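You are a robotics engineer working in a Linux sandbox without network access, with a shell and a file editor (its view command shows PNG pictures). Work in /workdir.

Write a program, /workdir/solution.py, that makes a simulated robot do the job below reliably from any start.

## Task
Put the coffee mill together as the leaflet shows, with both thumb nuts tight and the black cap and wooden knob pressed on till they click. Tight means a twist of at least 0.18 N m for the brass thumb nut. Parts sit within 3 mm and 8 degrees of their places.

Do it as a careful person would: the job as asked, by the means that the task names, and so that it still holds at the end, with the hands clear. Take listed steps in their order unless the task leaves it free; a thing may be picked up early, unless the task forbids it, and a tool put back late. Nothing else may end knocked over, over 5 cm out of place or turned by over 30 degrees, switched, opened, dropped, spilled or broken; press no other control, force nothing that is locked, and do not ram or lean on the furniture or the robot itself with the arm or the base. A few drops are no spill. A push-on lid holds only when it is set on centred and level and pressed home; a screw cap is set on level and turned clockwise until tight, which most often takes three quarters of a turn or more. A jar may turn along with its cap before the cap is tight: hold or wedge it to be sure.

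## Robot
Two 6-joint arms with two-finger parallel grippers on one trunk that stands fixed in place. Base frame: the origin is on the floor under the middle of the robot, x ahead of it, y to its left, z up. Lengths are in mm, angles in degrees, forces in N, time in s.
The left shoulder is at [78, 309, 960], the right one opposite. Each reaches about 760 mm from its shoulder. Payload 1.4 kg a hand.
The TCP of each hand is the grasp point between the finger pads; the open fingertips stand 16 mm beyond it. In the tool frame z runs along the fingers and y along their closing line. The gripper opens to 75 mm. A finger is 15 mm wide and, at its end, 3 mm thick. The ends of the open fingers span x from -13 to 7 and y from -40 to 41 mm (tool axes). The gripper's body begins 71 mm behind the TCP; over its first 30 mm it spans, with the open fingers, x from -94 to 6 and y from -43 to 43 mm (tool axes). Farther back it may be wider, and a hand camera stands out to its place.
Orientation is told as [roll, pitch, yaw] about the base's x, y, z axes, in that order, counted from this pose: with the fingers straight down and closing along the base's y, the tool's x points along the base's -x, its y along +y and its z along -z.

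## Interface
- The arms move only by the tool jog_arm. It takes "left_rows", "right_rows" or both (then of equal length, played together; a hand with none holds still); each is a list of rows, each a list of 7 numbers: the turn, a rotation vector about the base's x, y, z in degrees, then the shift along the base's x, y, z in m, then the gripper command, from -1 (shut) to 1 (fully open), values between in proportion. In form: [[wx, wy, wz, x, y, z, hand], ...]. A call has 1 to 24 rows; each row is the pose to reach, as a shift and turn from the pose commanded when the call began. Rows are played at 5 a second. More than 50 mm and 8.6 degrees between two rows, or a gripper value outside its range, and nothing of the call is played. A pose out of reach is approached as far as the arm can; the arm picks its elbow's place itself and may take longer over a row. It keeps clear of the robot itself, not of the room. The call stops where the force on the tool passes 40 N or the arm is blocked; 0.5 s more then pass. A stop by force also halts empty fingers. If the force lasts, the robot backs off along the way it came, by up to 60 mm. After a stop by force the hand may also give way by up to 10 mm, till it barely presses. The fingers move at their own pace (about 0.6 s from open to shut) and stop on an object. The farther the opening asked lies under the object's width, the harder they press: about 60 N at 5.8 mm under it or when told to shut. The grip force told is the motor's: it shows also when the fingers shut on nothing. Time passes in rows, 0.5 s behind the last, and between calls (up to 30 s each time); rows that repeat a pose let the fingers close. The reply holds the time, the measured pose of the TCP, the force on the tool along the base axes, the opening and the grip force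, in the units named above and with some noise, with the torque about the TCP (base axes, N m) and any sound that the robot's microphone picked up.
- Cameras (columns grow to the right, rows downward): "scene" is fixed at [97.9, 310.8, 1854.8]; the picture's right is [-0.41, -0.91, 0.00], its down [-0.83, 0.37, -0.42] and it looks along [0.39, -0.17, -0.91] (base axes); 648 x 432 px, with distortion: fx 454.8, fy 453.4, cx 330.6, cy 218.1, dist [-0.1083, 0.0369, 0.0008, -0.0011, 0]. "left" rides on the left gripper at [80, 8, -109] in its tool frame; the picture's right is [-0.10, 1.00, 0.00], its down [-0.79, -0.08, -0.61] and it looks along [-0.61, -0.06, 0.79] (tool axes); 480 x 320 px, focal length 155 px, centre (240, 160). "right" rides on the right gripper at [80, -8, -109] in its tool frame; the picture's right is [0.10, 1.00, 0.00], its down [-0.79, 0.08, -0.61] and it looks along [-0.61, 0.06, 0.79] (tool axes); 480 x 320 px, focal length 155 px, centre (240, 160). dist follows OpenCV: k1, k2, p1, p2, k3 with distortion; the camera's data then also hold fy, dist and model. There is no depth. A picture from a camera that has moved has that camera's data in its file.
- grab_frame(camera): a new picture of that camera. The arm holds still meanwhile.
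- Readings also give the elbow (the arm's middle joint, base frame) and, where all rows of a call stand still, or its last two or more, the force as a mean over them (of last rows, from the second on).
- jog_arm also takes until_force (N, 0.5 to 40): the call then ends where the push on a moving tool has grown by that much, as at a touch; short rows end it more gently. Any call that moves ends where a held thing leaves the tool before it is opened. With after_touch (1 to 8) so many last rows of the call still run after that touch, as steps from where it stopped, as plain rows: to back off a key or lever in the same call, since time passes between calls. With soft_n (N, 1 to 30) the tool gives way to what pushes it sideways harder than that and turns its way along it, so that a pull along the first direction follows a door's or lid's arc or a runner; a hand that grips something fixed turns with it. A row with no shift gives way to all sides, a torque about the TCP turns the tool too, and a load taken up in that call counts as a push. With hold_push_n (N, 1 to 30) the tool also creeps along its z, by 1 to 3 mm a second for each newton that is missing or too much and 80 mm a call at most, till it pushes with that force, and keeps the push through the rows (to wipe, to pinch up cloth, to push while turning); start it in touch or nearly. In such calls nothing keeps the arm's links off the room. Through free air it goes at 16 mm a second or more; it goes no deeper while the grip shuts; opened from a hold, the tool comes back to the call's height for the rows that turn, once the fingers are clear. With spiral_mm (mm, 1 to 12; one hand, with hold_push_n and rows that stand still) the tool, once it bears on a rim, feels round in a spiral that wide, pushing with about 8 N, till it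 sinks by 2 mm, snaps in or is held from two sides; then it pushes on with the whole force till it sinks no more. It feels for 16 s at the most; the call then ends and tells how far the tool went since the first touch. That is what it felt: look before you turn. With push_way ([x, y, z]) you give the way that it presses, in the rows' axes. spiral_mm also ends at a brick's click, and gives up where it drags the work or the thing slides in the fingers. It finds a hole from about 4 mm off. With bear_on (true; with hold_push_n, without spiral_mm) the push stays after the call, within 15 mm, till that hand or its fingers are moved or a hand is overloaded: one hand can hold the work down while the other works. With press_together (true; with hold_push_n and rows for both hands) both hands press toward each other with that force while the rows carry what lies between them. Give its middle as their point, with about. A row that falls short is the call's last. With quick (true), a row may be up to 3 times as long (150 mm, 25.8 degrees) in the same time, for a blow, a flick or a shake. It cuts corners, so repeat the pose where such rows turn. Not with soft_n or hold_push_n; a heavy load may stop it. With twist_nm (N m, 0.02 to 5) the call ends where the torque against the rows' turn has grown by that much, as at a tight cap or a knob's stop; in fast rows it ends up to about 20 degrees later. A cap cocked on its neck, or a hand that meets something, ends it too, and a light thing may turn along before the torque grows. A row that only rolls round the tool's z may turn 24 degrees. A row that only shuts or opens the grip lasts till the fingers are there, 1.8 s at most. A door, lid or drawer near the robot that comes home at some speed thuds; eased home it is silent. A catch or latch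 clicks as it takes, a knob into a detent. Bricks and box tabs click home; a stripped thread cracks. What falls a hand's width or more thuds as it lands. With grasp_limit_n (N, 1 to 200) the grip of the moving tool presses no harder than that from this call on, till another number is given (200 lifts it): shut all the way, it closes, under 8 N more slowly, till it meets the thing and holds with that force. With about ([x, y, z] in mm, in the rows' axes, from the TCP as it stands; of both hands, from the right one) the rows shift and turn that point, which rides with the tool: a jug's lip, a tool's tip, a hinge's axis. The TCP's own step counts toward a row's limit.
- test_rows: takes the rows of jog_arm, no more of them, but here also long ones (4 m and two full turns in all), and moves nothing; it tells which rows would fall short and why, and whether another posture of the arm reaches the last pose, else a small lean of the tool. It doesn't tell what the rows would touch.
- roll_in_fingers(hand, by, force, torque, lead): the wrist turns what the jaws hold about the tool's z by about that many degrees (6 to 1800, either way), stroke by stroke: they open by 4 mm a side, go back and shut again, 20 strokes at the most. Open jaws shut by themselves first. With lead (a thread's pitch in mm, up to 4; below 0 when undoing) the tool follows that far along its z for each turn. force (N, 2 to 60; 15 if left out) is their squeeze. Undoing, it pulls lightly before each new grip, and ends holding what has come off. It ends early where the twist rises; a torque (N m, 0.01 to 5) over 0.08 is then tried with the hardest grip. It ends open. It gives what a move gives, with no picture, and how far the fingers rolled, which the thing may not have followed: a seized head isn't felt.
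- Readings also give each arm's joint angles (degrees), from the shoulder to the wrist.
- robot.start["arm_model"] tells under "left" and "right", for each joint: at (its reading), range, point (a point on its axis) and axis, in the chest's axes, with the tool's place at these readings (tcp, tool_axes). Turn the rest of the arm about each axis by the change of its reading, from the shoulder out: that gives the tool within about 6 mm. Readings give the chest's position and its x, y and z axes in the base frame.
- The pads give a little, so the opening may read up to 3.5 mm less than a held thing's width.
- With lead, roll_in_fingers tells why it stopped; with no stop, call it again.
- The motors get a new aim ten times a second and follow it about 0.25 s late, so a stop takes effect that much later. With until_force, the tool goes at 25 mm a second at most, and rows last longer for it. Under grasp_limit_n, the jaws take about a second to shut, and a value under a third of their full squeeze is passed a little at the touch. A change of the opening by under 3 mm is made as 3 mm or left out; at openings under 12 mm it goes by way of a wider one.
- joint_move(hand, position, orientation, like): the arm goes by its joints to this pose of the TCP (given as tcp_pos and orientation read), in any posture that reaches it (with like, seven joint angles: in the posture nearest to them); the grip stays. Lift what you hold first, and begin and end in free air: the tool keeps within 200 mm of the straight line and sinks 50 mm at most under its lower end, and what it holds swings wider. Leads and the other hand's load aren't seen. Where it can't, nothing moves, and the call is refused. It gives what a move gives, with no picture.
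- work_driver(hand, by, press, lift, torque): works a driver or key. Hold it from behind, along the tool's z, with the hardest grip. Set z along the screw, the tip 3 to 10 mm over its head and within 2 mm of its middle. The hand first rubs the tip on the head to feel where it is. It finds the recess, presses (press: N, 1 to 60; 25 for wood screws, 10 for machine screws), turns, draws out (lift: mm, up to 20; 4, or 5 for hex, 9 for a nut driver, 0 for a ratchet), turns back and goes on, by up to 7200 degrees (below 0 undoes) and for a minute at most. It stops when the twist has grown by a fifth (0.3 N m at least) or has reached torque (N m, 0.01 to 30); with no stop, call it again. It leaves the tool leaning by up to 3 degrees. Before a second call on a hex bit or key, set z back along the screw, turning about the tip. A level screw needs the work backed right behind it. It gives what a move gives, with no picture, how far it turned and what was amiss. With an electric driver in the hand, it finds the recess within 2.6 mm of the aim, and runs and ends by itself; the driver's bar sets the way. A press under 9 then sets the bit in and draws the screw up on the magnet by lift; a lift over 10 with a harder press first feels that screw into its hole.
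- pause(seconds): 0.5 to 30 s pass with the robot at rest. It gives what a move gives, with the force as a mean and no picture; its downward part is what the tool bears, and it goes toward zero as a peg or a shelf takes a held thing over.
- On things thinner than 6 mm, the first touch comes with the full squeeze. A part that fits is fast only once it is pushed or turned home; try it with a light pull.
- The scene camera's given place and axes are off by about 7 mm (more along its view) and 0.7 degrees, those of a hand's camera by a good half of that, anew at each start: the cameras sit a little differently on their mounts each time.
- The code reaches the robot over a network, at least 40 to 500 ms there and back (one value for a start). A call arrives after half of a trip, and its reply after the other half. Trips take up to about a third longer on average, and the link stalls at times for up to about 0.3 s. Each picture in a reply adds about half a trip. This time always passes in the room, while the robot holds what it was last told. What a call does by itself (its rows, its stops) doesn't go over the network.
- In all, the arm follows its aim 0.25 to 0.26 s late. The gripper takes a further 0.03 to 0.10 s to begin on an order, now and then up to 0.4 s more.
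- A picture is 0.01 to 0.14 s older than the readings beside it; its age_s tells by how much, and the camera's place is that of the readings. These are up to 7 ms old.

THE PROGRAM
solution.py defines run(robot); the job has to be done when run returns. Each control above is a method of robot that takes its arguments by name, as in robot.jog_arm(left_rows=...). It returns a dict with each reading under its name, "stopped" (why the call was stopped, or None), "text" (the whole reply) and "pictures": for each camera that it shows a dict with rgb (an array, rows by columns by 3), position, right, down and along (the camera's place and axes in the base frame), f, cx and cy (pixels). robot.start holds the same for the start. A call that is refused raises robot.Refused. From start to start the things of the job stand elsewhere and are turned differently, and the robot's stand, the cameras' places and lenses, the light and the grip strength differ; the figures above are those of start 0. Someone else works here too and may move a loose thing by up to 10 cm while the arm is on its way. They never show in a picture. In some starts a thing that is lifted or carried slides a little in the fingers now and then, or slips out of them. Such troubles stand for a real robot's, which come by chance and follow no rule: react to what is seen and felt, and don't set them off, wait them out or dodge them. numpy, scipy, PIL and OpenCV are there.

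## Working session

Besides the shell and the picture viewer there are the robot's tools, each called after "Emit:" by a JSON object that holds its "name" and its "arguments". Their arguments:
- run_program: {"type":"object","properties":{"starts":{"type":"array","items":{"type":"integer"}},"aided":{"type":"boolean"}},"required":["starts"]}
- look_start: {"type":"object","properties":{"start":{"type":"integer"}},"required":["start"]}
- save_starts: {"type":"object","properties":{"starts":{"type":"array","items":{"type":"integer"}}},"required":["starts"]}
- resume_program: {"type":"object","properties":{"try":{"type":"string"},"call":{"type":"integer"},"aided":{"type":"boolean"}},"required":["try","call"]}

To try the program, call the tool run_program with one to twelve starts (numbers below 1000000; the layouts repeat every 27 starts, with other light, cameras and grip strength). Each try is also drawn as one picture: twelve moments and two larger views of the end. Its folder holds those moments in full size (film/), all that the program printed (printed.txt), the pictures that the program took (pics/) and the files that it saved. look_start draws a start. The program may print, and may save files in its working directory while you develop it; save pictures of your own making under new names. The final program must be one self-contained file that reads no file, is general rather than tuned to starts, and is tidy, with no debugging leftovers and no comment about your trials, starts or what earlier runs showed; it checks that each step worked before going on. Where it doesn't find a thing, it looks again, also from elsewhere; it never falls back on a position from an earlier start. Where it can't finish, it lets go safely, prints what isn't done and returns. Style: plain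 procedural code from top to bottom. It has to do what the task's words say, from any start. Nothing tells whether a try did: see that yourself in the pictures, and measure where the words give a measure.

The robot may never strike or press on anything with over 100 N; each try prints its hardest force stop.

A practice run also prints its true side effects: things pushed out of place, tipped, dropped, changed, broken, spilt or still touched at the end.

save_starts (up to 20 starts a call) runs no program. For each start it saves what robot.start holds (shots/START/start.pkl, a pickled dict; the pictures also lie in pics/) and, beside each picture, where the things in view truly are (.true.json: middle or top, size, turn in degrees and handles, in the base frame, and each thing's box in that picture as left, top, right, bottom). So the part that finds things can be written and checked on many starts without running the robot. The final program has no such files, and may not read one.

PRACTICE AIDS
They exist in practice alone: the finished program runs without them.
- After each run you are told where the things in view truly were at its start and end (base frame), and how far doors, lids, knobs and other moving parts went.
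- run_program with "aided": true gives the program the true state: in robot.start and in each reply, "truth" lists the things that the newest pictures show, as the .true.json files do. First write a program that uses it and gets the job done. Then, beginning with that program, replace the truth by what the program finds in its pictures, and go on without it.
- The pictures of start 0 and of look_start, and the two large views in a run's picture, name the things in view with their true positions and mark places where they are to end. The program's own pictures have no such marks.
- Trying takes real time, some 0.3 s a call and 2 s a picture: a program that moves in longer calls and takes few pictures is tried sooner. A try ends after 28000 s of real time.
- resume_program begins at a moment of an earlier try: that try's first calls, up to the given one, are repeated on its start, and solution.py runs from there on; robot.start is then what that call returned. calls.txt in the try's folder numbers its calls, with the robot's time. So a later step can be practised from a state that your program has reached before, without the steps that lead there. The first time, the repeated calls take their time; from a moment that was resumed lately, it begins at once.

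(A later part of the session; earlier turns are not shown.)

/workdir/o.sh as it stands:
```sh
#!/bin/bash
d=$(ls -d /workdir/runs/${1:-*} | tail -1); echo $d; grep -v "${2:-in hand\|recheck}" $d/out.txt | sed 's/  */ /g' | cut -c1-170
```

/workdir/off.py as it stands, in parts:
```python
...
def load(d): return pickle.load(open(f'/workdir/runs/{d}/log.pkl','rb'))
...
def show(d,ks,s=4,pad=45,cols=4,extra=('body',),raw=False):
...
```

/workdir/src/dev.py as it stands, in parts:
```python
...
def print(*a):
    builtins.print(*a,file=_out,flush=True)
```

```bash
cd /workdir && cat src/h_handle.py src/i_steps.py src/dev.py src/ex3.py src/ex4.py src/ex5.py; cat off.py
```

```text
# ---------------------------------------------------------------- taking and watching

def recheck(views, part, span):
    """Correct a loose part's place by pictures from close by; the last must show it."""
    seen = Record(**{**vars(part), "T": raised(part.T, TABLE - apply(part.T, part.shape.edges[:, :3])[:, 2].min())})
    prior = firmness(np.array([0.1, 0.1, 5]), np.array([2, 2, 1]))
    search(views[:-1] + [Record(**{**vars(views[-1]), "doubt": 0.1})], seen, prior, (span, span, 2), 1.5)
    T, score = seen.T, fit(views[-1:], seen, firmness(0.1, 0.3))
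    print("   recheck %.2f %d" % (seen.score, seen.seen), difference(T, part.T), difference(seen.T, T)[3:])
    LOG[views[-1].i]["items"] = [copy.copy(seen)]
    if score < 0.25:
        raise Trouble(f"the {part.name} is no longer where it was")
    part.T = T


def find_in_hand(views, hand):
    """Fit the held part, which may have slipped, to the views; the holder's comes first."""
    arm = world.arm[hand]
    part, T = arm.load[0], views[0].T @ inverse(camera_mount(hand, arm.cal))
    views[0].doubt = 0.1
    axes = np.kron(np.eye(2), T[:3, :3])
    prior = axes @ firmness(np.array([1, 3, 1]), np.array([1.5, 0.5, 1.5])) @ axes.T
    best = thing(part.name, part.kind, T @ arm.load[1])
    first = fit(views, best, prior)
    if first < max(0.35, part.score - 0.07):
        guesses = []
        for pitch in range(-35, 36, 5):
            guess = thing(part.name, part.kind, T @ pose(about(1, pitch), PAD) @ shift(-PAD) @ arm.load[1])
            shifts = grid(np.arange(-9, 10, 1.5), [0], np.arange(-9, 10, 1.5)) @ T[:3, :3].T
            scores = sweep(views, guess, shifts)
            guess.T, guess.score = shift(shifts[scores.argmax()]) @ guess.T, scores.max()
            guesses.append(guess)
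        for guess in sorted(guesses, key=lambda g: -g.score)[:3]:
            if fit(views, guess, prior) > best.score + 0.02:
                best = guess
    print("   in hand %.2f %.2f %d" % (first, best.score, best.seen), difference(inverse(T) @ best.T, arm.load[1]), "arm", difference(T, tool(hand))[3:], np.array([getattr(v,"score",0) for v in views]))
    for v in views: LOG[v.i]["items"], LOG[v.i]["T"] = [copy.copy(best)], v.T
    if best.score < 0.22:
        raise Trouble(f"the {part.name} is not seen in the fingers")
    part.T, part.score, arm.load = best.T, best.score, (part, inverse(T) @ best.T)
    return part.T


def pick(part, move):
    hand, arm, views = move.hand, world.arm[move.hand], []
    park(OTHER[hand])
    arm.opening = opening_for(move.width)
    travel(hand, *raised(part.T @ move.grasp, np.array([90, 70, 55])))
    for height, span in ((35, 9), (3, 4)):
        views.append(look(hand))
        recheck(views, part, span)
        glide(hand, raised(part.T @ move.grasp, height), 8)
    recheck(views + [look(hand)], part, 2)
    settle(hand, part.T @ move.grasp)
    print("   settled", difference(tool(hand), part.T @ move.grasp))
    held = inverse(tool(hand)) @ part.T
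    set_fingers(hand, 0)
    print("   width", arm.width, world.reply[hand + "_gripper_force"])
    if abs(arm.width + 1 - move.width) > 3.5:
        raise Trouble(f"the fingers missed the {part.name}")
    held[1, 3] = inverse(move.grasp)[1, 3]
    part.state, arm.load = "held", (part, held)
    arm.drag, arm.drag_doubt[-1, -1] = np.r_[arm.drag[:-1], DRAG_MEAN[-1]], DRAG_SPREAD[-1] ** 2
    glide(hand, raised(tool(hand), 40), 10)
    learn_drag(hand)
    print("   weight", arm.drag[-1])
    find_in_hand([look(hand)], hand)


def let_go(hand):
    """Open the fingers and draw back the clearest way."""
    arm = world.arm[hand]
    if arm.load:
        arm.load[0].state, arm.load = "loose", None
    set_fingers(hand, opening_for(arm.width))
    draw_back(hand)


def draw_back(hand):
    T, arm = tool(hand), world.arm[hand]
    ways = unit(grid((-1, -0.4, 0, 0.4, 1), (0.1, 0.5, 1)) @ [unit(np.cross(T[:3, 1], UP)), UP])
    paths = shift(ways[:, None] * np.array([12, 25, 40])[:, None]) @ T
    merit = np.minimum(clearance(hand, paths, arm.width), 25).sum(1) + 5 * np.minimum(joint_room(hand, paths).min(1), 0)
    glide(hand, paths[merit.argmax(), -1], 8)


def put_down(hand, spot):
    arm = world.arm[hand]
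    part = arm.load[0]
    travel(hand, raised(spot, 25) @ inverse(arm.load[1]))
    find_in_hand([look(hand)], hand)
    glide(hand, raised(spot, 12) @ inverse(arm.load[1]))
    glide(hand, raised(spot, -2) @ inverse(arm.load[1]), 3)
    print("   down", difference(part.T, spot))
    part.T = pose(spot[:3, :3], [*part.T[:2, 3], spot[2, 3]])
    let_go(hand)


def fetch(part, stations):
    """Get a part into a hand that can bring it to the stations."""
    for _ in range(4):
        move = plan(part, stations)
        print(" plan", part.name, move.hand, move.direct, "%.2f %.2f" % (move.worth, move.a), move.b, joints(move.hand, part.T @ move.grasp), joints(move.hand, move.goal @ move.grasp))
        pick(part, move)
        if move.direct:
            return move.hand, move.goal
        put_down(move.hand, move.goal)
    raise Trouble(f"the {part.name} cannot be gripped the right way round")


def watch(holder, point, descent):
    """Bring the other hand's camera to where it sees the mill, and the point across the holder's line of sight."""
    hand, n = OTHER[holder], 6000
    set_fingers(hand, 75)
    view, mount = look(hand), camera_mount(hand, world.arm[hand].cal)
    azimuth, elevation, distance, skew, tilt, roll = chance.uniform(
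        (-180, 8, 120, -45, 0, -40), (180, 45, 300, 45, 75, 40), (n, 6)).T
    rays = (about(2, azimuth) @ about(1, elevation))[:, :, 0]
    T = pose(pointing(azimuth + skew, tilt) @ about(2, roll), point - distance[:, None] * rays) @ shift(-mount[:3, 3])
    corners = apply(world.things["body"].T, grid((-49, 49), (-94, 94), (8, BODY_TOP)))
    local = apply(inverse(T @ mount), np.vstack([point + grid(*[(-22, 22)] * 3), corners]))
    free = sample(view.mask, project(Record(**{**vars(view), "T": np.eye(4)}), local)) == 0
    own_ray = unit(point - apply(tool(holder), world.arm[holder].mount[:3, 3]))
    across = np.abs(np.sin(np.radians(azimuth - heading(own_ray))))
    merit = (0.2 + across) * (0.3 + free[:, 8:].mean(1)) / np.sqrt(distance * np.abs(local[:, :8, 2].mean(1)))
    merit *= free[:, :8].all(1) * (joint_room(hand, T) > 5)
    for k in np.argsort(-merit)[:np.count_nonzero(merit)]:
        if clearance(hand, raised(T[k], np.linspace(-30, descent, 5)), 75).min() > 15:
            path = route(hand, T[k])
            if path is not None:
                print("   watch", np.r_[azimuth[k], heading(own_ray), elevation[k], distance[k], skew[k], tilt[k]])
                return follow(hand, path, rest=3)


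def measure(hand, others=()):
    """Find where the held part is over the mill."""
    return find_in_hand([anchor(look(h)) for h in (hand, *others)], hand)


def carry_to(hand, T, goal, step=6.0):
    """Move the held part, which was just seen at T, to goal."""
    glide(hand, goal @ inverse(T) @ tool(hand), step)
    learn_drag(hand)


def turned_like(goal, T):
    """The goal, turned about its upright axis to be nearest to T."""
    return nudged(goal, difference(T, goal) * [0, 0, 1, 0, 0, 0])


def aim(hand, mouth, tolerance, turn_tolerance):
    """Hover where a dip of the shoulder alone, which strays least, takes the held part to the mouth of its place."""
    arm = world.arm[hand]
    for _ in range(7):
        T = measure(hand, [OTHER[hand]])
        goal, point = turned_like(mouth, T) if turn_tolerance > 20 else mouth, arm.load[1][:3, 3]
        rise = jacobian(hand, arm.q, point)[:, 1]
        rise = rise / rise[5]
        gauge = np.eye(6)
        gauge[:5, 5] = -rise[:5]
        gauge /= np.array([3, 3, turn_tolerance, tolerance, tolerance, 4.5])[:, None]
        goal = nudged(goal, 6.5 * rise)
        miss = difference(goal, T)
        print("  aim", world.robot.n, miss, gauge @ miss)
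        if np.abs(gauge @ miss).max() < 1:
            break
        if np.any(np.abs(miss) > [2.5, 2.5, 3, 4, 4, 6]) or miss[5] > 4.5:
            carry_to(hand, T, raised(goal, 1.5), 4)
        else:
            settle(hand, goal @ inverse(T) @ tool(hand), point, 1.4 * gauge)
    return T


def dip(hand, depth):
    """Let the tool down, or up, by the shoulder alone."""
    q = world.arm[hand].q
    step = np.eye(6)[1] * -depth / jacobian(hand, q, PAD)[5, 1]
    play(hand, command_for(hand, q, np.sign(step)) + np.outer(np.minimum(np.arange(10) / 7, 1), step))


def sink(hand, goal, most=5.0):
    """Let the tool down to goal; while it is held up it presses harder, up to most (N), and feels round."""
    arm = world.arm[hand]
    point, force = arm.load[1][:3, 3] if arm.load else TIP, 0.0
    while force <= most and (short := tool(hand)[2, 3] - goal[2, 3]) > 1:
        q = motor_angles(hand, raised(goal, max(short - 4, 0)))
        command = command_for(hand, q, np.clip((q - arm.q) / 0.25, -1, 1))
        pushes = force * (about(2, np.arange(8) * 90.0) @ [0.7, 0, -1])
        play(hand, [command + strain(hand, q, push, point=point) for push in [*pushes, -force * UP]])
        print("   sink", world.robot.n, force, difference(tool(hand) @ shift(point), goal @ shift(point)))
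        force = force + 1 if tool(hand)[2, 3] - goal[2, 3] > short - 1.5 else 0


TIP = np.array([4.0, 0.0, 15.0])


def fingertip_path(points, ignore=()):
    """The hand and the tool poses that lead the shut fingers' tips through the points most easily."""
    R = np.array([pointing(azimuth, tilt) @ about(2, roll) for azimuth, tilt, roll in
                  product(range(-90, 91, 10), range(0, 66, 8), range(-90, 91, 30))])
    paths = pose(R[:, None], points) @ shift(-TIP)
    merit = np.array([ease(hand, paths, 0, ignore) for hand in HANDS])
    k, best = np.unravel_index(merit.argmax(), merit.shape)
    print("   tip", merit.max(), joints(HANDS[k], paths[best, 0]))
    if merit.max() <= 0:
        raise Trouble("the fingertips cannot get there")
    return HANDS[k], paths[best]


# ---------------------------------------------------------------- the steps

def on_body(x, y, z, yaw=0):
    return world.things["body"].T @ pose(about(2, yaw), [x, y, z])


def clear_lane():
    for part in list(world.things.values()):
        if part.state == "loose" and part.name != "drawer" and distance_to(
                world.drawer_lane, apply(part.T, part.shape.edges[:, :3])).min() < 8:
            move = plan(part, None)
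            print(" clear", part.name, move.hand)
            pick(part, move)
            put_down(move.hand, move.goal)


def start_drawer(drawer):
    stations = np.array([on_body(x, 0, z) for x, z in ((-32, 11), (-65, 11), (-98, 11), (-98, 45))])
    hand, _ = fetch(drawer, stations)
    travel(hand, stations[3] @ inverse(world.arm[hand].load[1]))
    for goal in (on_body(-104, 0, 14), on_body(-92, 0, 11), stations[1], on_body(-32, 0, 9)):
        T = measure(hand)
        print("  drawer", difference(T, on_body(0, 0, 0)))
        carry_to(hand, T, goal, 4)
    T = measure(hand)
    print("  drawer", difference(T, on_body(0, 0, 0)))
    let_go(hand)


def push_drawer(drawer):
    out = apply(inverse(on_body(0, 0, 0)), drawer.T[:3, 3])[0]
    points = apply(on_body(-65, 0, 31), [(0, 0, 0), (out - 14, 0, 0), (out - 20, 0, 40)])
    hand, path = fingertip_path(points, ["drawer"])
    park(OTHER[hand])
    world.arm[hand].opening = 0
    travel(hand, path[2])
    for goal in (path[1], path[0], shift([6, 0, 0]) @ path[0], shift([15, 0, 0]) @ path[0], path[1], path[2]):
        view = anchor(look(hand))
        search([view], drawer, firmness(2, 20), (40, 0, 0), 1)
        LOG[view.i]["items"], LOG[view.i]["T"] = [copy.copy(drawer)], view.T
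        print("  push", drawer.score, difference(drawer.T, on_body(0, 0, 0)), apply(inverse(on_body(0,0,0)) @ tool(hand), TIP), true("drawer"))
        glide(hand, view.expected @ inverse(view.T) @ goal, 4)


def bring_over(part, seat, heights):
    """Fetch a part and hold it over its seat at the last of the heights, with the other hand looking on."""
    hand, goal = fetch(part, raised(seat, np.array(heights)))
    above = raised(goal, heights[-1] - heights[0])
    travel(hand, above @ inverse(world.arm[hand].load[1]))
    watch(hand, raised(seat, np.mean(heights))[:3, 3], heights[-1] - heights[0])
    return hand, raised(goal, -heights[0])


def lower(hand, goal, keyed=False):
    """Bring the held part over goal and then down to it, by stages and by sight."""
    for _ in range(10):
        T = measure(hand, [OTHER[hand]])
        goal = goal if keyed else turned_like(goal, T)
        miss = difference(T, goal)
        print("  lower", world.robot.n, miss, "%.2f" % world.arm[hand].drag[-1])
        if miss[5] < 5:
            return
        carry_to(hand, T, raised(goal, max(miss[5] - (25 if np.abs(miss[:5]).max() < 2.5 else 5), 0)), 3)


def enter(hand, mouth, tolerance, turn_tolerance=90, depth=5):
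    """Get the held part into, or onto, what it meets at the mouth."""
    for _ in range(5):
        T = aim(hand, mouth, tolerance, turn_tolerance)
        inside = raised(turned_like(mouth, T) if turn_tolerance > 20 else mouth, -depth) @ inverse(T) @ tool(hand)
        dip(hand, T[2, 3] - mouth[2, 3] + 3)
        sink(hand, inside)
        T = measure(hand, [OTHER[hand]])
        print(" enter", world.robot.n, difference(T, mouth), true(world.arm[hand].load[0].name))
        if T[2, 3] < mouth[2, 3] - depth / 2:
            return T
    raise Trouble("does not go in")


def inspect(part, seat):
    views = [anchor(look(hand)) for hand in HANDS]
    part.T = raised(seat, 8)
    search(views, part, firmness(3, np.array([2, 2, 20])), (1, 1, 12), 1)
    for v in views: LOG[v.i]["items"], LOG[v.i]["T"] = [copy.copy(part)], v.T
    print(" INSPECT", part.name, "%.2f %d" % (part.score, part.seen), difference(part.T, seat), true(part.name))
    part.state = "fitted"


def best_stroke(nut):
    """The hand and its poses, in the nut's frame, for the longest easy turn of the nut clockwise."""
    azimuths, best = np.arange(130, -131, -5), (0,)
    for hand, tilt in product(HANDS, TILTS[1:-1]):
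        poses = pose(pointing(azimuths, tilt), [0, 0, 16]) @ shift(-PAD)
        merit = ease(hand, raised(shift(nut.T[:3, 3]), np.array([-4, 30])) @ poses[:, None], 45, [nut.name])
        for first, count in product(range(len(poses) - 19), range(5, 20)):
            worth = count * min(merit[first:first + count].min(), 0.7) + merit[first:first + count].mean()
            best = max(best, (worth, hand, poses[first:first + count]), key=lambda option: option[0])
    return best[1:]


def tighten(nut, seat):
    """Run the nut down by strokes, in short steps near its seat, till the twist has grown enough."""
    hand, stroke = best_stroke(nut)
    park(OTHER[hand])
    world.arm[hand].opening, twists = 45, [0.1]
    travel(hand, shift(nut.T[:3, 3] + 30 * UP) @ stroke[0])
    glide(hand, shift(nut.T[:3, 3]) @ stroke[0])
    for count in range(700 // len(stroke)):
        if count % 3 == 0:
            view = anchor(look(hand))
            if search([view], nut, firmness(0.1, np.array([0.2, 0.2, 5])), (0, 0, 3), 0.5) < 0.3:
                raise Trouble("the nut is not on its stud")
            height = nut.T[2, 3] - seat[2, 3]
            axis = shift(apply(view.expected @ inverse(view.T), seat[:3, 3] + height * UP))
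            print("  stroke", count, len(stroke), world.robot.n, "%.2f %.2f" % (nut.score, height), np.array(twists[-3:]))
        settle(hand, axis @ stroke[0], gauge=np.eye(6) / 2.5)
        set_fingers(hand, 0, 28)
        path = axis @ pose(about(2, -np.arange(4, 5 * len(stroke) - 4, 4))) @ inverse(axis) @ tool(hand)
        height -= NUT_PITCH * 4 * len(path) / 360
        for piece in np.array_split(path, 1 if height > 0.5 else len(path)):
            follow(hand, piece, rest=0, push=2)
            twists.append(world.reply[hand + "_wrist_torque"][2])
            if min(twists[-1], twists[-2] + 0.15) - np.median(twists) > NUT_TWIST:
                print("  tight", count, world.robot.n, height, np.array(twists[-6:]), np.median(twists))
                return let_go(hand)
        set_fingers(hand, 45)
        follow(hand, axis @ stroke[::-1], rest=1)
    raise Trouble("the nut does not get tight")


NUT_PITCH, NUT_TWIST = 1.0, 0.27


import pickle, time, traceback, copy
np.set_printoptions(precision=2,suppress=True,linewidth=200)
LOG=[];PULSES=[]
class Spy:
    def __init__(s,r): s.r=r;s.start=r.start;s.Refused=r.Refused;s.n=0;s.truth=r.start.get('truth');s.pic=None;s.keys={'t','text','stopped','pictures','truth','taken'}
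    def __getattr__(s,k):
        def f(**kw):
            s.n+=1;o=getattr(s.r,k)(**kw)
            if k=='grab_frame': s.truth=o.get('truth');s.pic=o['pictures'][kw['camera']]
            for key in o:
                if key not in s.keys and 'joints allow' not in key and not key.startswith(('left_','right_','chest')): print('   KEY',s.n,key,o[key])
            return o
        return f
def snapshot():
    w={k:v for k,v in vars(world).items() if k not in('robot','reply','views')}
    memo={id(s):n for n,s in SHAPES.items()}
    for b in w['room'].values(): memo[id(b)]=b
    return copy.deepcopy(w,memo)
def restore(w):
    vars(world).update(copy.deepcopy(w))
    for a in world.arm.values():
        if not hasattr(a,'drag'): a.drag,a.drag_doubt,a.pulse=DRAG_MEAN,np.diag(DRAG_SPREAD**2),np.zeros((2,6))
    if 'body' in world.things: world.things['body'].state='fitted'
    if isinstance(world.room,list): world.room=dict(zip(('chest','wall'),world.room))
    for t in list(world.things.values())+([world.table] if hasattr(world,'table') else []): t.shape=SHAPES[t.kind]
_look=look
def look(hand):
    w=snapshot();v=_look(hand)
    LOG.append(dict(hand=hand,pic=world.robot.pic,w=w,truth=world.robot.truth,n=world.robot.n,by=[f.name for f in traceback.extract_stack()[-4:-1]]));v.i=len(LOG)-1
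    return v
def savelog(): pickle.dump(FORCES,open('forces.pkl','wb'));pickle.dump(PULSES,open('pulses.pkl','wb'));pickle.dump(LOG,open('log.pkl','wb'))
def resume(robot,w):
    restore(w);world.robot=Spy(robot)
    world.drawer_lane=block(world.things['body'].T,-165,-50,-42,42,0,60)
    take_readings(robot.start if 'left_tcp_pos' in robot.start else world.robot.pause(seconds=0.5))
def mark(tag):
    w=snapshot();w['call']=world.robot.n+getattr(world,'call',0);pickle.dump(w,open(f'w_{tag}.pkl','wb'));print('MARK',tag,w['call'])
def begin(robot,f):
    w=pickle.load(open('/workdir/'+f,'rb'));resume(robot,w);world.call=w.get('call',60)
    if 'call' not in w:
        for h in HANDS: hold_still(h)
def said(h): r=world.reply;print('  ',r[h+'_wrist_force'],r[h+'_wrist_torque'],r['stopped'],[l for l in r['text'].split('\n') if not l.startswith(('left_','right_','chest','t:'))])
FORCES=[]
_play=play
def play(hand,commands,**o):
    try: _play(hand,commands,**o)
    finally:
        r=world.reply;a=world.arm[hand]
        FORCES.append((hand,world.robot.n,a.command,a.q,r[hand+'_wrist_force'],r[hand+'_wrist_torque'],r.get(hand+'_mean force')))
def true(name):
    return [(t['centre'],t['yaw'],t['tilt'],t['foot_top_z'][0]-740) for t in world.robot.truth or [] if {'ring':'ring burr','spindle':'burr spindle','hopper':'bean hopper','crank':'mill crank'}.get(name,name.split()[-1]) in t['name']]

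import builtins
_out=open('out.txt','w') if __name__!='off' and __name__!='__main__' else None
def print(*a):
    builtins.print(*a,file=_out,flush=True)
def run(robot):
    start_up(Spy(robot));t0=time.process_time()
    try:
        survey();mark('survey')
        print(round(time.process_time()-t0),' '.join('%s %.2f'%(n[:7],t.evidence) for n,t in world.things.items() if t.state=='loose'))
    finally:
        savelog()
def run(robot):
    begin(robot,'runs/027_start0/w_hopper.pkl');print(time.time()%10000)
    try:
        world.things['hopper'].T=on_body(0,0,78,90)
        part=world.things['bush']
        h,seat=bring_over(part,on_body(0,0,103),[12,30,65,110])
        lower(h,raised(seat,97));enter(h,raised(seat,89),0.8);enter(h,raised(seat,75),0.5);lower(h,raised(seat,44))
        enter(h,raised(seat,37),0.5);lower(h,raised(seat,19));T=enter(h,raised(seat,12),0.4);let_go(h);inspect(part,seat);mark('bush')
        part=world.things['lid']
        h,seat=bring_over(part,on_body(0,0,119),[0,30,60,95])
        lower(h,raised(seat,81));T=enter(h,raised(seat,73),0.8);sink(h,turned_like(seat,T)@inverse(T)@tool(h));let_go(h);inspect(part,seat);mark('lid')
        part=world.things['dial']
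        h,seat=bring_over(part,on_body(0,0,142),[0,30,72])
        lower(h,raised(seat,58));T=enter(h,raised(seat,50),0.5);mark('dial0');sink(h,turned_like(seat,T)@inverse(T)@tool(h),3)
        print(difference(measure(h,[OTHER[h]]),seat),true('dial'),true('spindle'));mark('dial1')
    finally:
        savelog();print(time.time()%10000,time.process_time())
def run(robot):
    start_up(Spy(robot));D=[]
    for h in HANDS:
      for r,tilt in ((540,35),(380,15)):
        az=-20 if h=='left' else 20
        T=pose(pointing(az,tilt),SHOULDER[h]+about(2,az)@[r,0,-20]);travel(h,T);arm=world.arm[h];q0=arm.q
        for n in range(50):
            q=arm.q;s=np.where(chance.normal(0,.7,6)>q-q0,1,-1)
            a=chance.uniform([.3,1.4,.8,.7,.6,.6],[1.8,3.6,3.2,2.8,2.4,2.4])*s*(chance.uniform(size=6)<.6)
            rest=q+JOINT_LAG.mean(0);sl=arm.slack
            play(h,[rest+a,rest]);D.append(('p',h,r,a,arm.q-q,sl,arm.slack))
        for n in range(10):
            G=raised(T,-25*(n%2==0));follow(h,straight(tool(h),G,(6,12)[n//2%2]));D.append(('f',h,r,n,about(2,-az)@difference(tool(h),G)[3:],arm.command-arm.q))
        park(h)
    pickle.dump(D,open('D.pkl','wb'))
# offline helpers: exec the library, replay logged pictures
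import glob,pickle,sys,time
for f in sorted(glob.glob('/workdir/src/[a-k]_*.py')): exec(compile(open(f).read(),f,'exec'))
exec(compile(open('/workdir/src/dev.py').read(),'/workdir/src/dev.py','exec'))
from mont import mont,zoom
class Fake:
    def grab_frame(s,camera): return {'pictures':{camera:s.pic}}
world.robot=Fake()
def load(d): return pickle.load(open(f'/workdir/runs/{d}/log.pkl','rb'))
def replay(e,keep=False):
    if keep:
        for h in HANDS:
            for k in('q','slack','width','opening'): setattr(world.arm[h],k,getattr(e['w']['arm'][h],k))
    else: restore(e['w'])
    world.robot.pic=e['pic'];v=_look(e['hand']);v.rgb=e['pic']['rgb'];return v
def draw(v,items,s=3,box=None,col=(0,255,0),among=None,around=None,pad=25):
    m=cv2.resize((255*(v.rgb[:,:,::-1]/255.)**0.7).astype(np.uint8),None,fx=s,fy=s,interpolation=cv2.INTER_CUBIC)
    for k,it in enumerate(items):
        for p in visible_edges(v,it,among).pixels:
            cv2.circle(m,tuple(int(x) for x in((p+0.5)*s-0.5).round()),0 if s<4 else 1,[col,(255,0,255),(255,255,0),(0,0,255)][k%4],-1)
    if around is not None:
        c=project(v,np.asarray(around,float));c=np.clip(c,pad,np.array(v.rgb.shape[1::-1])-pad).astype(int);box=(c[0]-pad,c[1]-pad,c[0]+pad,c[1]+pad)
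    if box: m=m[box[1]*s:box[3]*s,box[0]*s:box[2]*s]
    return np.ascontiguousarray(m)

from dims import NAMES
def truth_pose(t):
    n=NAMES[t['name']];R=about(2,float(t['yaw']));c=np.array([*t['centre'][:2],t['foot_top_z'][0]])
    if n=='crank': c=c-R@[45,0,0]
    if n=='drawer': R=R@about(2,90.);c=c+R@[12.8,0,0]
    if n=='knob' and t['tilt']>45: R=R@about(1,-90.);c=c+[0,0,14]-R@[0,0,20]
    return pose(R,c)
def survey_of(d):
    L=load(d);w,V0,tr=pickle.load(open(f'v/s_{d}.pkl','rb'));restore(w);V=[replay(e,True) for e in L[:len(V0)]]
    for v,v0 in zip(V,V0): v.body=v0.body
    return V,[thing(NAMES[t['name']]+str(k),NAMES[t['name']],truth_pose(t)) for k,t in enumerate(tr) if t['name'] in NAMES]
def show(d,ks,s=4,pad=45,cols=4,extra=('body',),raw=False):
    L=load(d) if isinstance(d,str) else d;ims=[]
    for k in ks:
        e=L[k];v=replay(e);v.T=e.get('T',v.T)
        it=e.get('items') or [t for t in world.things.values() if t.state=='held']
        c=apply(it[0].T,it[0].shape.middle*[1,1,.3]) if it else tool(e['hand'])[:3,3]
        for t in it: world.things[t.name]=t
        m=draw(v,[] if raw else it+[t for t in world.things.values() if t.name in extra or t.state=='fitted'],s,around=c,pad=pad)[::-1,::-1].copy()
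        cv2.putText(m,f"{k} n{e['n']} {e['by'][-1]}",(3,14),0,.5,(0,255,255));ims.append(m)
    mont(ims,cols,'/workdir/v/a.png',rot=False)
```

View /workdir/start0/pics/000_scene.png

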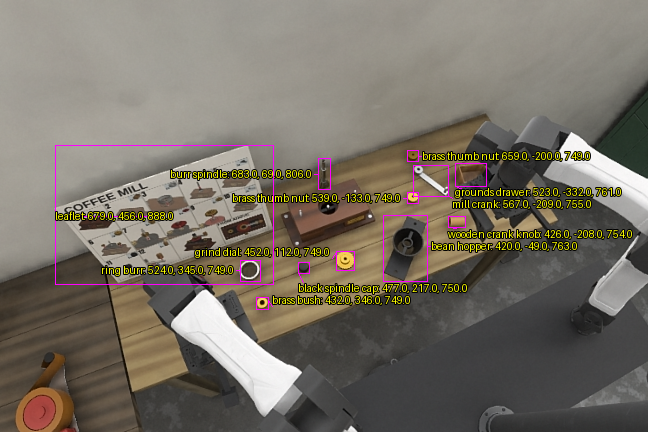

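```bash
cd /workdir && ls runs/033_start0 runs/033_start0/film && ./o.sh && ls v | head -80 && cat start0/pics/000_scene.true.json 2>/dev/null | head -60
```

```text
runs/033_start0:
calls.txt
film
film.png
forces.pkl
log.pkl
out.txt
pics
printed.txt
pulses.pkl
solution.py
w_bush.pkl

runs/033_start0/film:
00_576s.png
01_576s.png
02_608s.png
03_608s.png
04_640s.png
05_640s.png
06_674s.png
07_674s.png
08_713s.png
09_713s.png
10_721s.png
11_721s.png
/workdir/runs/033_start0
8977.442101955414
 plan bush left True 0.42 1.00 0.5425398138969691 [ 8.32 25.49 150.88 -44.36 0.57 0.49] [-19.92 33.31 95.8 2.89 -0.7 -0.63]
 settled [-0.38 0.41 -0.25 -1.07 -0.01 1.53]
 width 25.7 59.9
 weight 0.3348149804874643
 watch [ 59.59 -22.32 15.41 247.45 -30.16 27.41]
 lower 26 [-0.77 -2.17 -0. -0.99 -3.68 14.31] 0.33
 lower 29 [ 0.21 0.59 0. 0.93 1.24 11.84] -0.11
 lower 32 [ 0.44 1.22 0. -0.82 1.66 -2.65] 0.06
 aim 34 [-0.58 -1.95 0. 0.96 -1.66 1.11] [-0.18 -0.61 0. 1.18 -2.07 0.25]
 aim 38 [-0.76 -1.9 -0. 0.53 0.2 0.43] [-0.25 -0.62 -0. 0.65 0.25 0.1 ]
 sink 40 0.0 [ 0.16 0.23 0.05 -1.88 0.97 0.66]
 enter 42 [-0.31 -0.14 -1.2 -1.7 0.21 -4.79] [([580.0, 102.0, 937.0], 129.0, 1, 187.0)]
 aim 44 [ 0.29 -0.46 0. 1.84 -0.24 -2.74] [ 0.06 -0.24 0. 3.83 -0.54 -0.61]
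 aim 49 [-0.08 0.01 -0. 0.18 -0.62 -1.78] [-0.05 -0.06 -0. 0.47 -1.28 -0.4 ]
 aim 53 [-0.01 -0.04 0. 0.38 -0.47 -0.57] [-0.01 -0.03 0. 0.8 -0.96 -0.13]
 sink 55 0.0 [ 0.05 0.23 0.05 -0.72 0.96 3.07]
 sink 56 1.0 [ 0.3 0.74 0.08 -3.7 1.96 -2.94]
 enter 58 [ 0.5 0.89 -1.48 -3.57 2.46 -7.33] [([578.0, 104.0, 920.0], 129.0, 1, 171.0)]
 lower 60 [ 0.46 0.89 -0. -3.49 2.46 23.66] 0.06
 lower 63 [-0.76 -1.83 0. -1.32 1.5 19.49] 0.17
 lower 66 [ 0.52 1.65 0. 0.1 1.01 -0.32] 0.18
 aim 68 [-1.06 -2.61 -0. 0.54 -1.27 -0.17] [-0.36 -0.88 -0. 1.11 -2.55 -0.04]
 aim 71 [-0.21 0.22 -0. 0.73 -1.12 -0.22] [-0.07 0.07 -0. 1.5 -2.25 -0.05]
 aim 76 [ 0.4 0.34 0. -0.29 0.36 -1.33] [ 0.12 0.07 0. -0.33 0.63 -0.3 ]
 sink 78 0.0 [-0.09 0.25 -0.01 -0.65 0.31 -0.71]
 enter 80 [-0.03 0.45 -0.94 -1.08 0.35 -5.31] [([581.0, 102.0, 884.0], 129.0, 0, 135.0)]
 lower 82 [ 0.07 0.47 -0. -1.04 0.34 12.68] 0.26
 lower 85 [-0.31 -0.6 -0. 0.7 -0.17 1.2 ] 0.23
 aim 87 [ 0.05 -0.04 0. -0.21 0.02 -1.58] [-0. -0.07 0. 0.04 -0.16 -0.35]
 sink 89 0.0 [-0.08 0.04 0.02 0.6 -0.26 3.89]
 sink 90 1.0 [-0.23 -0.29 0. 0.97 -0.22 2.91]
 sink 91 2.0 [-0.24 -0.22 0.01 0.71 -0.28 2.59]
 sink 92 3.0 [-0.17 -0.17 0.03 0.63 -0.38 2.07]
 sink 93 4.0 [-0.23 0.04 -0.13 -0.13 -0.41 0.86]
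 enter 95 [ 1.08 2.58 -1.41 1.02 -0.33 -3.01] [([582.0, 102.0, 861.0], 130.0, 3, 111.0)]
 INSPECT bush 0.54 74 [-0.7 0.36 -0.08 0.38 -0.21 9.13] [([582.0, 102.0, 861.0], 130.0, 3, 111.0)]
MARK bush 428
 plan lid left True 0.95 0.99 0.9841592403019759 [23.81 45.3 96.15 3.55 0.41 0.57] [-19.99 41.24 73.65 30.12 -0.5 -0.71]
9118.643065690994 5.81119438
a.png
b.png
cache.pkl
cams.pkl
col.pkl
ims.pkl
lags.pkl
laydraw.py
lin.pkl
o1
o2
p_010_start0.pkl
p_010_start3.pkl
p_011_start13.pkl
p_011_start14.pkl
p_011_start15.pkl
p_011_start16.pkl
p_011_start17.pkl
p_011_start18.pkl
p_011_start19.pkl
p_011_start20.pkl
p_011_start21.pkl
p_011_start22.pkl
p_011_start23.pkl
p_011_start24.pkl
ph1.pkl
s_010_start0.pkl
s_010_start3.pkl
s_011_start13.pkl
s_011_start14.pkl
s_011_start15.pkl
s_011_start16.pkl
s_011_start17.pkl
s_011_start18.pkl
s_011_start19.pkl
s_011_start20.pkl
s_011_start21.pkl
s_011_start22.pkl
s_011_start23.pkl
s_011_start24.pkl
w_0.pkl
w_1.pkl
w_10.pkl
w_11.pkl
w_12.pkl
w_13.pkl
w_14.pkl
w_15.pkl
w_16.pkl
w_17.pkl
w_18.pkl
w_19.pkl
w_2.pkl
w_20.pkl
w_21.pkl
w_22.pkl
w_23.pkl
w_24.pkl
w_3.pkl
w_4.pkl
w_5.pkl
w_6.pkl
w_7.pkl
w_8.pkl
w_9.pkl
```

View /workdir/runs/033_start0/film.png

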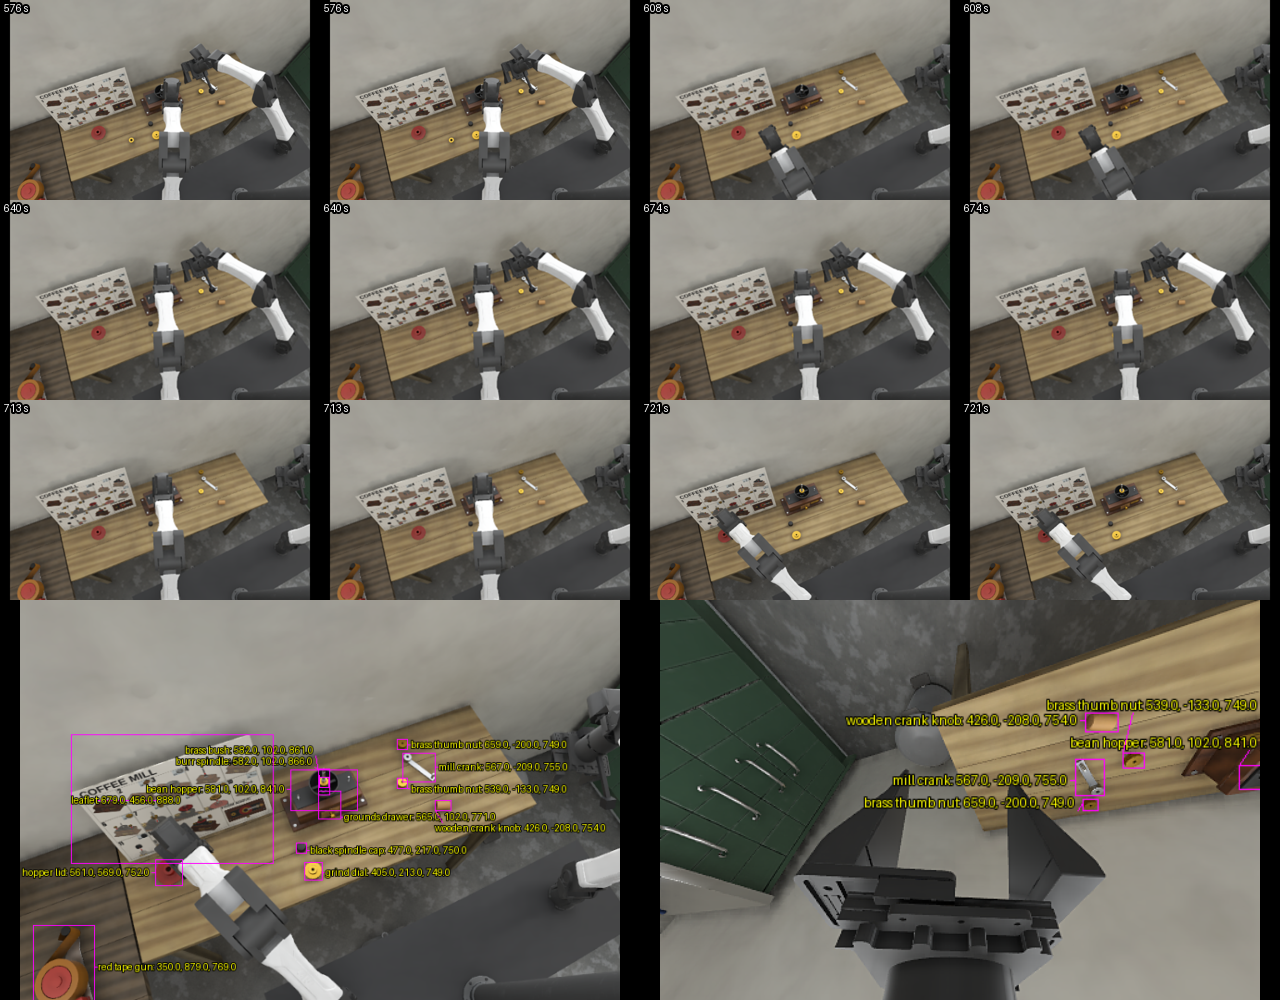

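```bash
cd /workdir && cat > t1.py <<'E'
from off import *
L=load('033_start0')
for k,e in enumerate(L): builtins.print(k,e['n'],e['hand'],e['by'][-1],end=' | ')
E
python t1.py; cat mont.py; ls v/o1 v/o2 pics | head -40
```

```text
0 3 left pick | 1 5 left pick | 2 7 left pick | 3 20 left pick | 4 23 right watch | 5 25 left measure | 6 26 right measure | 7 28 left measure | 8 29 right measure | 9 31 left measure | 10 32 right measure | 11 33 left measure | 12 34 right measure | 13 37 left measure | 14 38 right measure | 15 41 left measure | 16 42 right measure | 17 43 left measure | 18 44 right measure | 19 48 left measure | 20 49 right measure | 21 52 left measure | 22 53 right measure | 23 57 left measure | 24 58 right measure | 25 59 left measure | 26 60 right measure | 27 62 left measure | 28 63 right measure | 29 65 left measure | 30 66 right measure | 31 67 left measure | 32 68 right measure | 33 70 left measure | 34 71 right measure | 35 75 left measure | 36 76 right measure | 37 79 left measure | 38 80 right measure | 39 81 left measure | 40 82 right measure | 41 84 left measure | 42 85 right measure | 43 86 left measure | 44 87 right measure | 45 94 left measure | 46 95 right measure | 47 99 left inspect | 48 100 right inspect | 49 103 left pick | 50 105 left pick | import sys,cv2,numpy as np,glob
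def mont(files,cols,out,scale=1,rot=True,crop=None):
    ims=[]
    for f in files:
        m=cv2.imread(f) if isinstance(f,str) else f
        if crop: m=m[crop[1]:crop[3],crop[0]:crop[2]]
        if rot: m=m[::-1,::-1]
        m=cv2.resize(m,None,fx=scale,fy=scale,interpolation=cv2.INTER_CUBIC)
        if isinstance(f,str): cv2.putText(m,f.split('/')[-1][:-4],(3,14),0,0.5,(0,255,255))
        ims.append(m)
    H=max(m.shape[0] for m in ims);W=max(m.shape[1] for m in ims)
    ims=[cv2.copyMakeBorder(m,0,H-m.shape[0],0,W-m.shape[1],0) for m in ims]
    while len(ims)%cols: ims.append(ims[0]*0)
    cv2.imwrite(out,np.vstack([np.hstack(ims[i:i+cols]) for i in range(0,len(ims),cols)]))
def zoom(rgb,box,s,grid=20,flip=True):
    x0,y0,x1,y1=box
    m=np.ascontiguousarray((rgb[::-1,::-1,::-1] if flip else rgb[:,:,::-1])[y0:y1,x0:x1])
    m=(255*(m/255.)**0.7).astype(np.uint8)
    m=cv2.resize(m,None,fx=s,fy=s,interpolation=cv2.INTER_CUBIC)
    if grid:
        for x in range(-(-x0//grid)*grid,x1,grid): cv2.line(m,(int((x-x0)*s),0),(int((x-x0)*s),8),(0,255,255));cv2.putText(m,str(x),(int((x-x0)*s)-10,20),0,0.4,(0,255,255))
        for y in range(-(-y0//grid)*grid,y1,grid): cv2.line(m,(0,int((y-y0)*s)),(8,int((y-y0)*s)),(0,255,255));cv2.putText(m,str(y),(10,int((y-y0)*s)+4),0,0.4,(0,255,255))
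    return m
v/o1
v/o2

pics:
```

```bash
cd /workdir && cat > t1.py <<'E'
from off import *
L=load('033_start0')
show(L,[45,46,47,48,11,12],s=6,pad=36,cols=3,raw=True)
E
python t1.py
```

```text
(no output)
```

View /workdir/v/a.png

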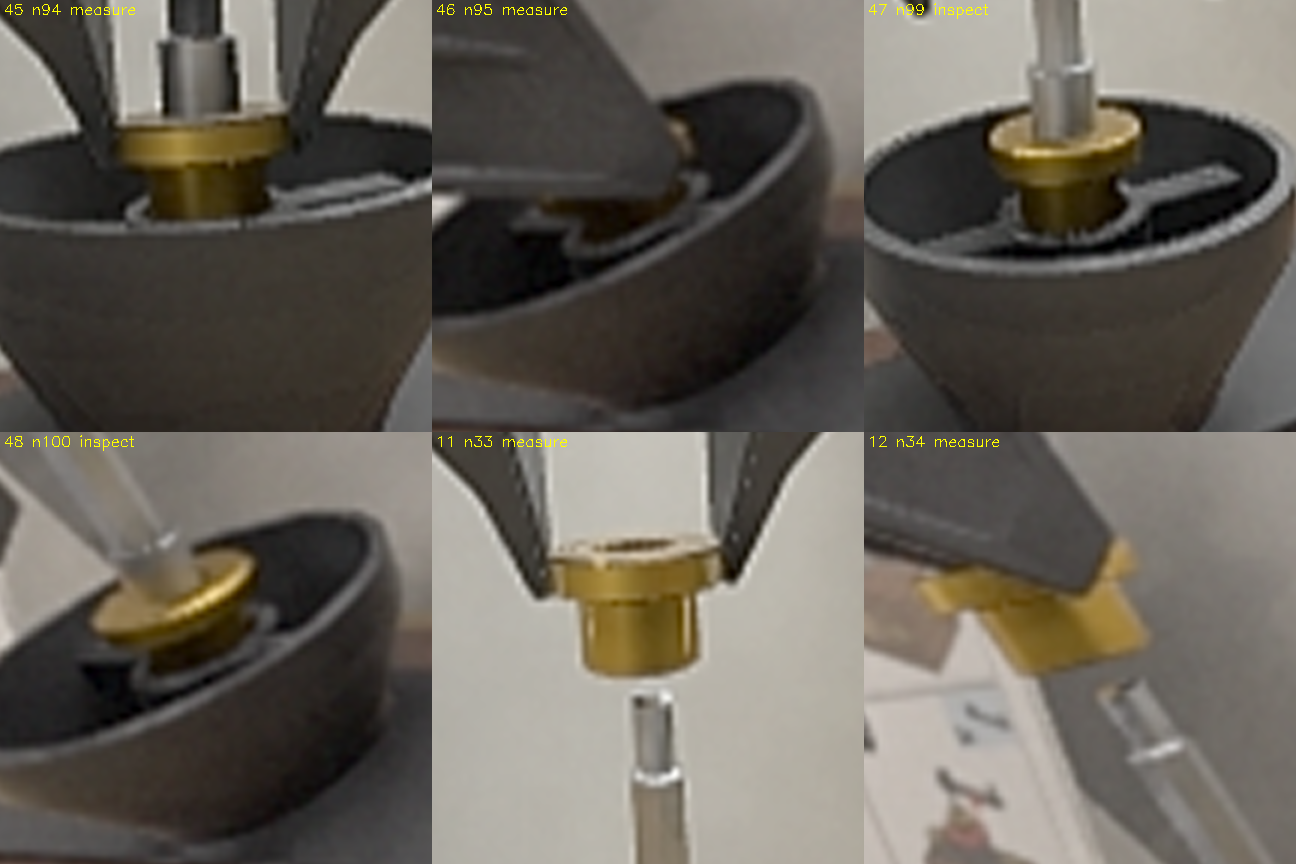

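```bash
cd /workdir && for d in runs/015_start*; do echo $d $(stat -c %y $d/solution.py $d/log.pkl $d/calls.txt | cut -c12-19) $(tail -1 $d/calls.txt | cut -c1-40); done; tail -3 runs/032_start0/calls.txt | cut -c1-150; grep -n "stroke\|tight\|MARK" runs/032_start0/out.txt runs/032_start0/printed.txt | cut -c1-150 | head -40
```

```text
runs/015_start1 21:53:39 21:56:02 00:00:00 60 156.2 s jog_arm
runs/015_start10 21:53:29 21:56:23 00:00:00 76 197.4 s jog_arm
runs/015_start11 21:53:29 21:55:40 00:00:00 58 143.1 s jog_arm
runs/015_start12 21:53:29 21:55:38 00:00:00 58 145.4 s jog_arm
runs/015_start2 21:53:49 21:56:03 00:00:00 58 140.2 s jog_arm
runs/015_start4 21:53:39 21:56:04 00:00:00 60 164.3 s jog_arm
runs/015_start5 21:53:49 21:56:06 00:00:00 60 164.7 s jog_arm
runs/015_start6 21:53:38 21:58:01 00:00:00 132 360.6 s jog_arm
runs/015_start7 21:53:30 21:55:39 00:00:00 57 155.5 s jog_arm
runs/015_start8 21:53:39 21:55:58 00:00:00 57 150.4 s jog_arm
runs/015_start9 21:53:48 21:56:02 00:00:00 59 146.1 s jog_arm
1336 2211.8 s jog_arm
1337 2212.1 s grab_frame
1338 2212.6 s grab_frame
runs/032_start0/out.txt:37:  stroke 0 11 85 0.55 5.42 [0.1]
runs/032_start0/out.txt:38:  stroke 3 11 103 0.56 5.22 [0.09 0.09 0.08]
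runs/032_start0/out.txt:39:  stroke 6 11 119 0.59 4.66 [0.08 0.06 0.07]
runs/032_start0/out.txt:40:  stroke 9 11 135 0.64 4.38 [0.07 0.07 0.08]
runs/032_start0/out.txt:41:  stroke 12 11 151 0.75 3.82 [0.03 0.06 0.08]
runs/032_start0/out.txt:42:  stroke 15 11 167 0.75 3.46 [0.08 0.1  0.07]
runs/032_start0/out.txt:43:  stroke 18 11 183 0.76 3.07 [0.11 0.09 0.11]
runs/032_start0/out.txt:44:  stroke 21 11 199 0.76 2.71 [0.04 0.11 0.1 ]
runs/032_start0/out.txt:45:  stroke 24 11 215 0.78 2.39 [0.11 0.04 0.07]
runs/032_start0/out.txt:46:  stroke 27 11 231 0.79 2.00 [0.07 0.12 0.08]
runs/032_start0/out.txt:47:  stroke 30 11 247 0.78 1.68 [0.1  0.09 0.09]
runs/032_start0/out.txt:48:  stroke 33 11 263 0.73 1.32 [0.1  0.09 0.1 ]
runs/032_start0/out.txt:49:  stroke 36 11 279 0.76 0.95 [0.06 0.09 0.08]
runs/032_start0/out.txt:50:  stroke 39 11 295 0.75 0.49 [0.09 0.09 0.09]
runs/032_start0/out.txt:51:  stroke 42 11 345 0.78 0.12 [0.1 0.1 0.1]
runs/032_start0/out.txt:52:  stroke 45 11 394 0.79 -0.21 [0.12 0.1  0.11]
runs/032_start0/out.txt:53:  stroke 48 11 443 0.80 -0.61 [0.08 0.04 0.07]
runs/032_start0/out.txt:54:  tight 48 456 -0.7474784853833474 [0.07 0.1  0.14 0.26 0.34 0.42] 0.09
runs/032_start0/out.txt:56:MARK nuts 1338
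```

```bash
cd /workdir && ls runs/033_start0/pics | head -8; ls runs/033_start0/pics | wc -l; ls runs/033_start0/pics | tail -4; df -h /workdir | tail -1; du -sh runs; free -m; grep -c grab_frame runs/033_start0/calls.txt; ls runs/015_start1/pics | head -12; python -c "
import pickle;L=pickle.load(open('runs/033_start0/log.pkl','rb'));print(L[0]['pic'].keys(),len(pickle.dumps(L[0]['w'])),L[-1]['truth'][0])"
```

```text
377_right.json
377_right.png
380_left.json
380_left.png
382_left.json
382_left.png
384_left.json
384_left.png
104
484_left.json
484_left.png
486_left.json
486_left.png
/dev/vda        252G  3.0G   79G   4% /
1.2G	runs
               total        used        free      shared  buff/cache   available
Mem:            3984         327        3559          13         320        3657
Swap:              0           0           0
170
000_left.json
000_left.png
000_right.json
000_right.png
000_scene.json
000_scene.png
007_left.json
007_left.png
010_left.json
010_left.png
012_left.json
012_left.png
dict_keys(['position', 'right', 'down', 'along', 'f', 'cx', 'cy', 'age_s', 'rgb']) 57727 {'name': 'grounds drawer', 'centre': [565.0, 102.0, 771.0], 'size': [56.0, 106.0, 42.0], 'yaw': -92.0, 'tilt': 0, 'foot_top_z': [750.0, 791.0]}
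```

```bash
cd /workdir && cat > t1.py <<'E'
from off import *
import os
for d in sorted(os.listdir('runs'))[-18:]:
    if not os.path.exists(f'runs/{d}/log.pkl'): continue
    L=load(d)
    ks=[k for k,e in enumerate(L) if e.get('items') and e['items'][0].name=='dial']
    if ks:
        builtins.print(d,ks);last=d,ks
show(last[0],last[1][:6],s=8,pad=26,cols=3,raw=True)
E
python t1.py
```

```text
023_start0 [0, 1, 2, 3, 4]
```

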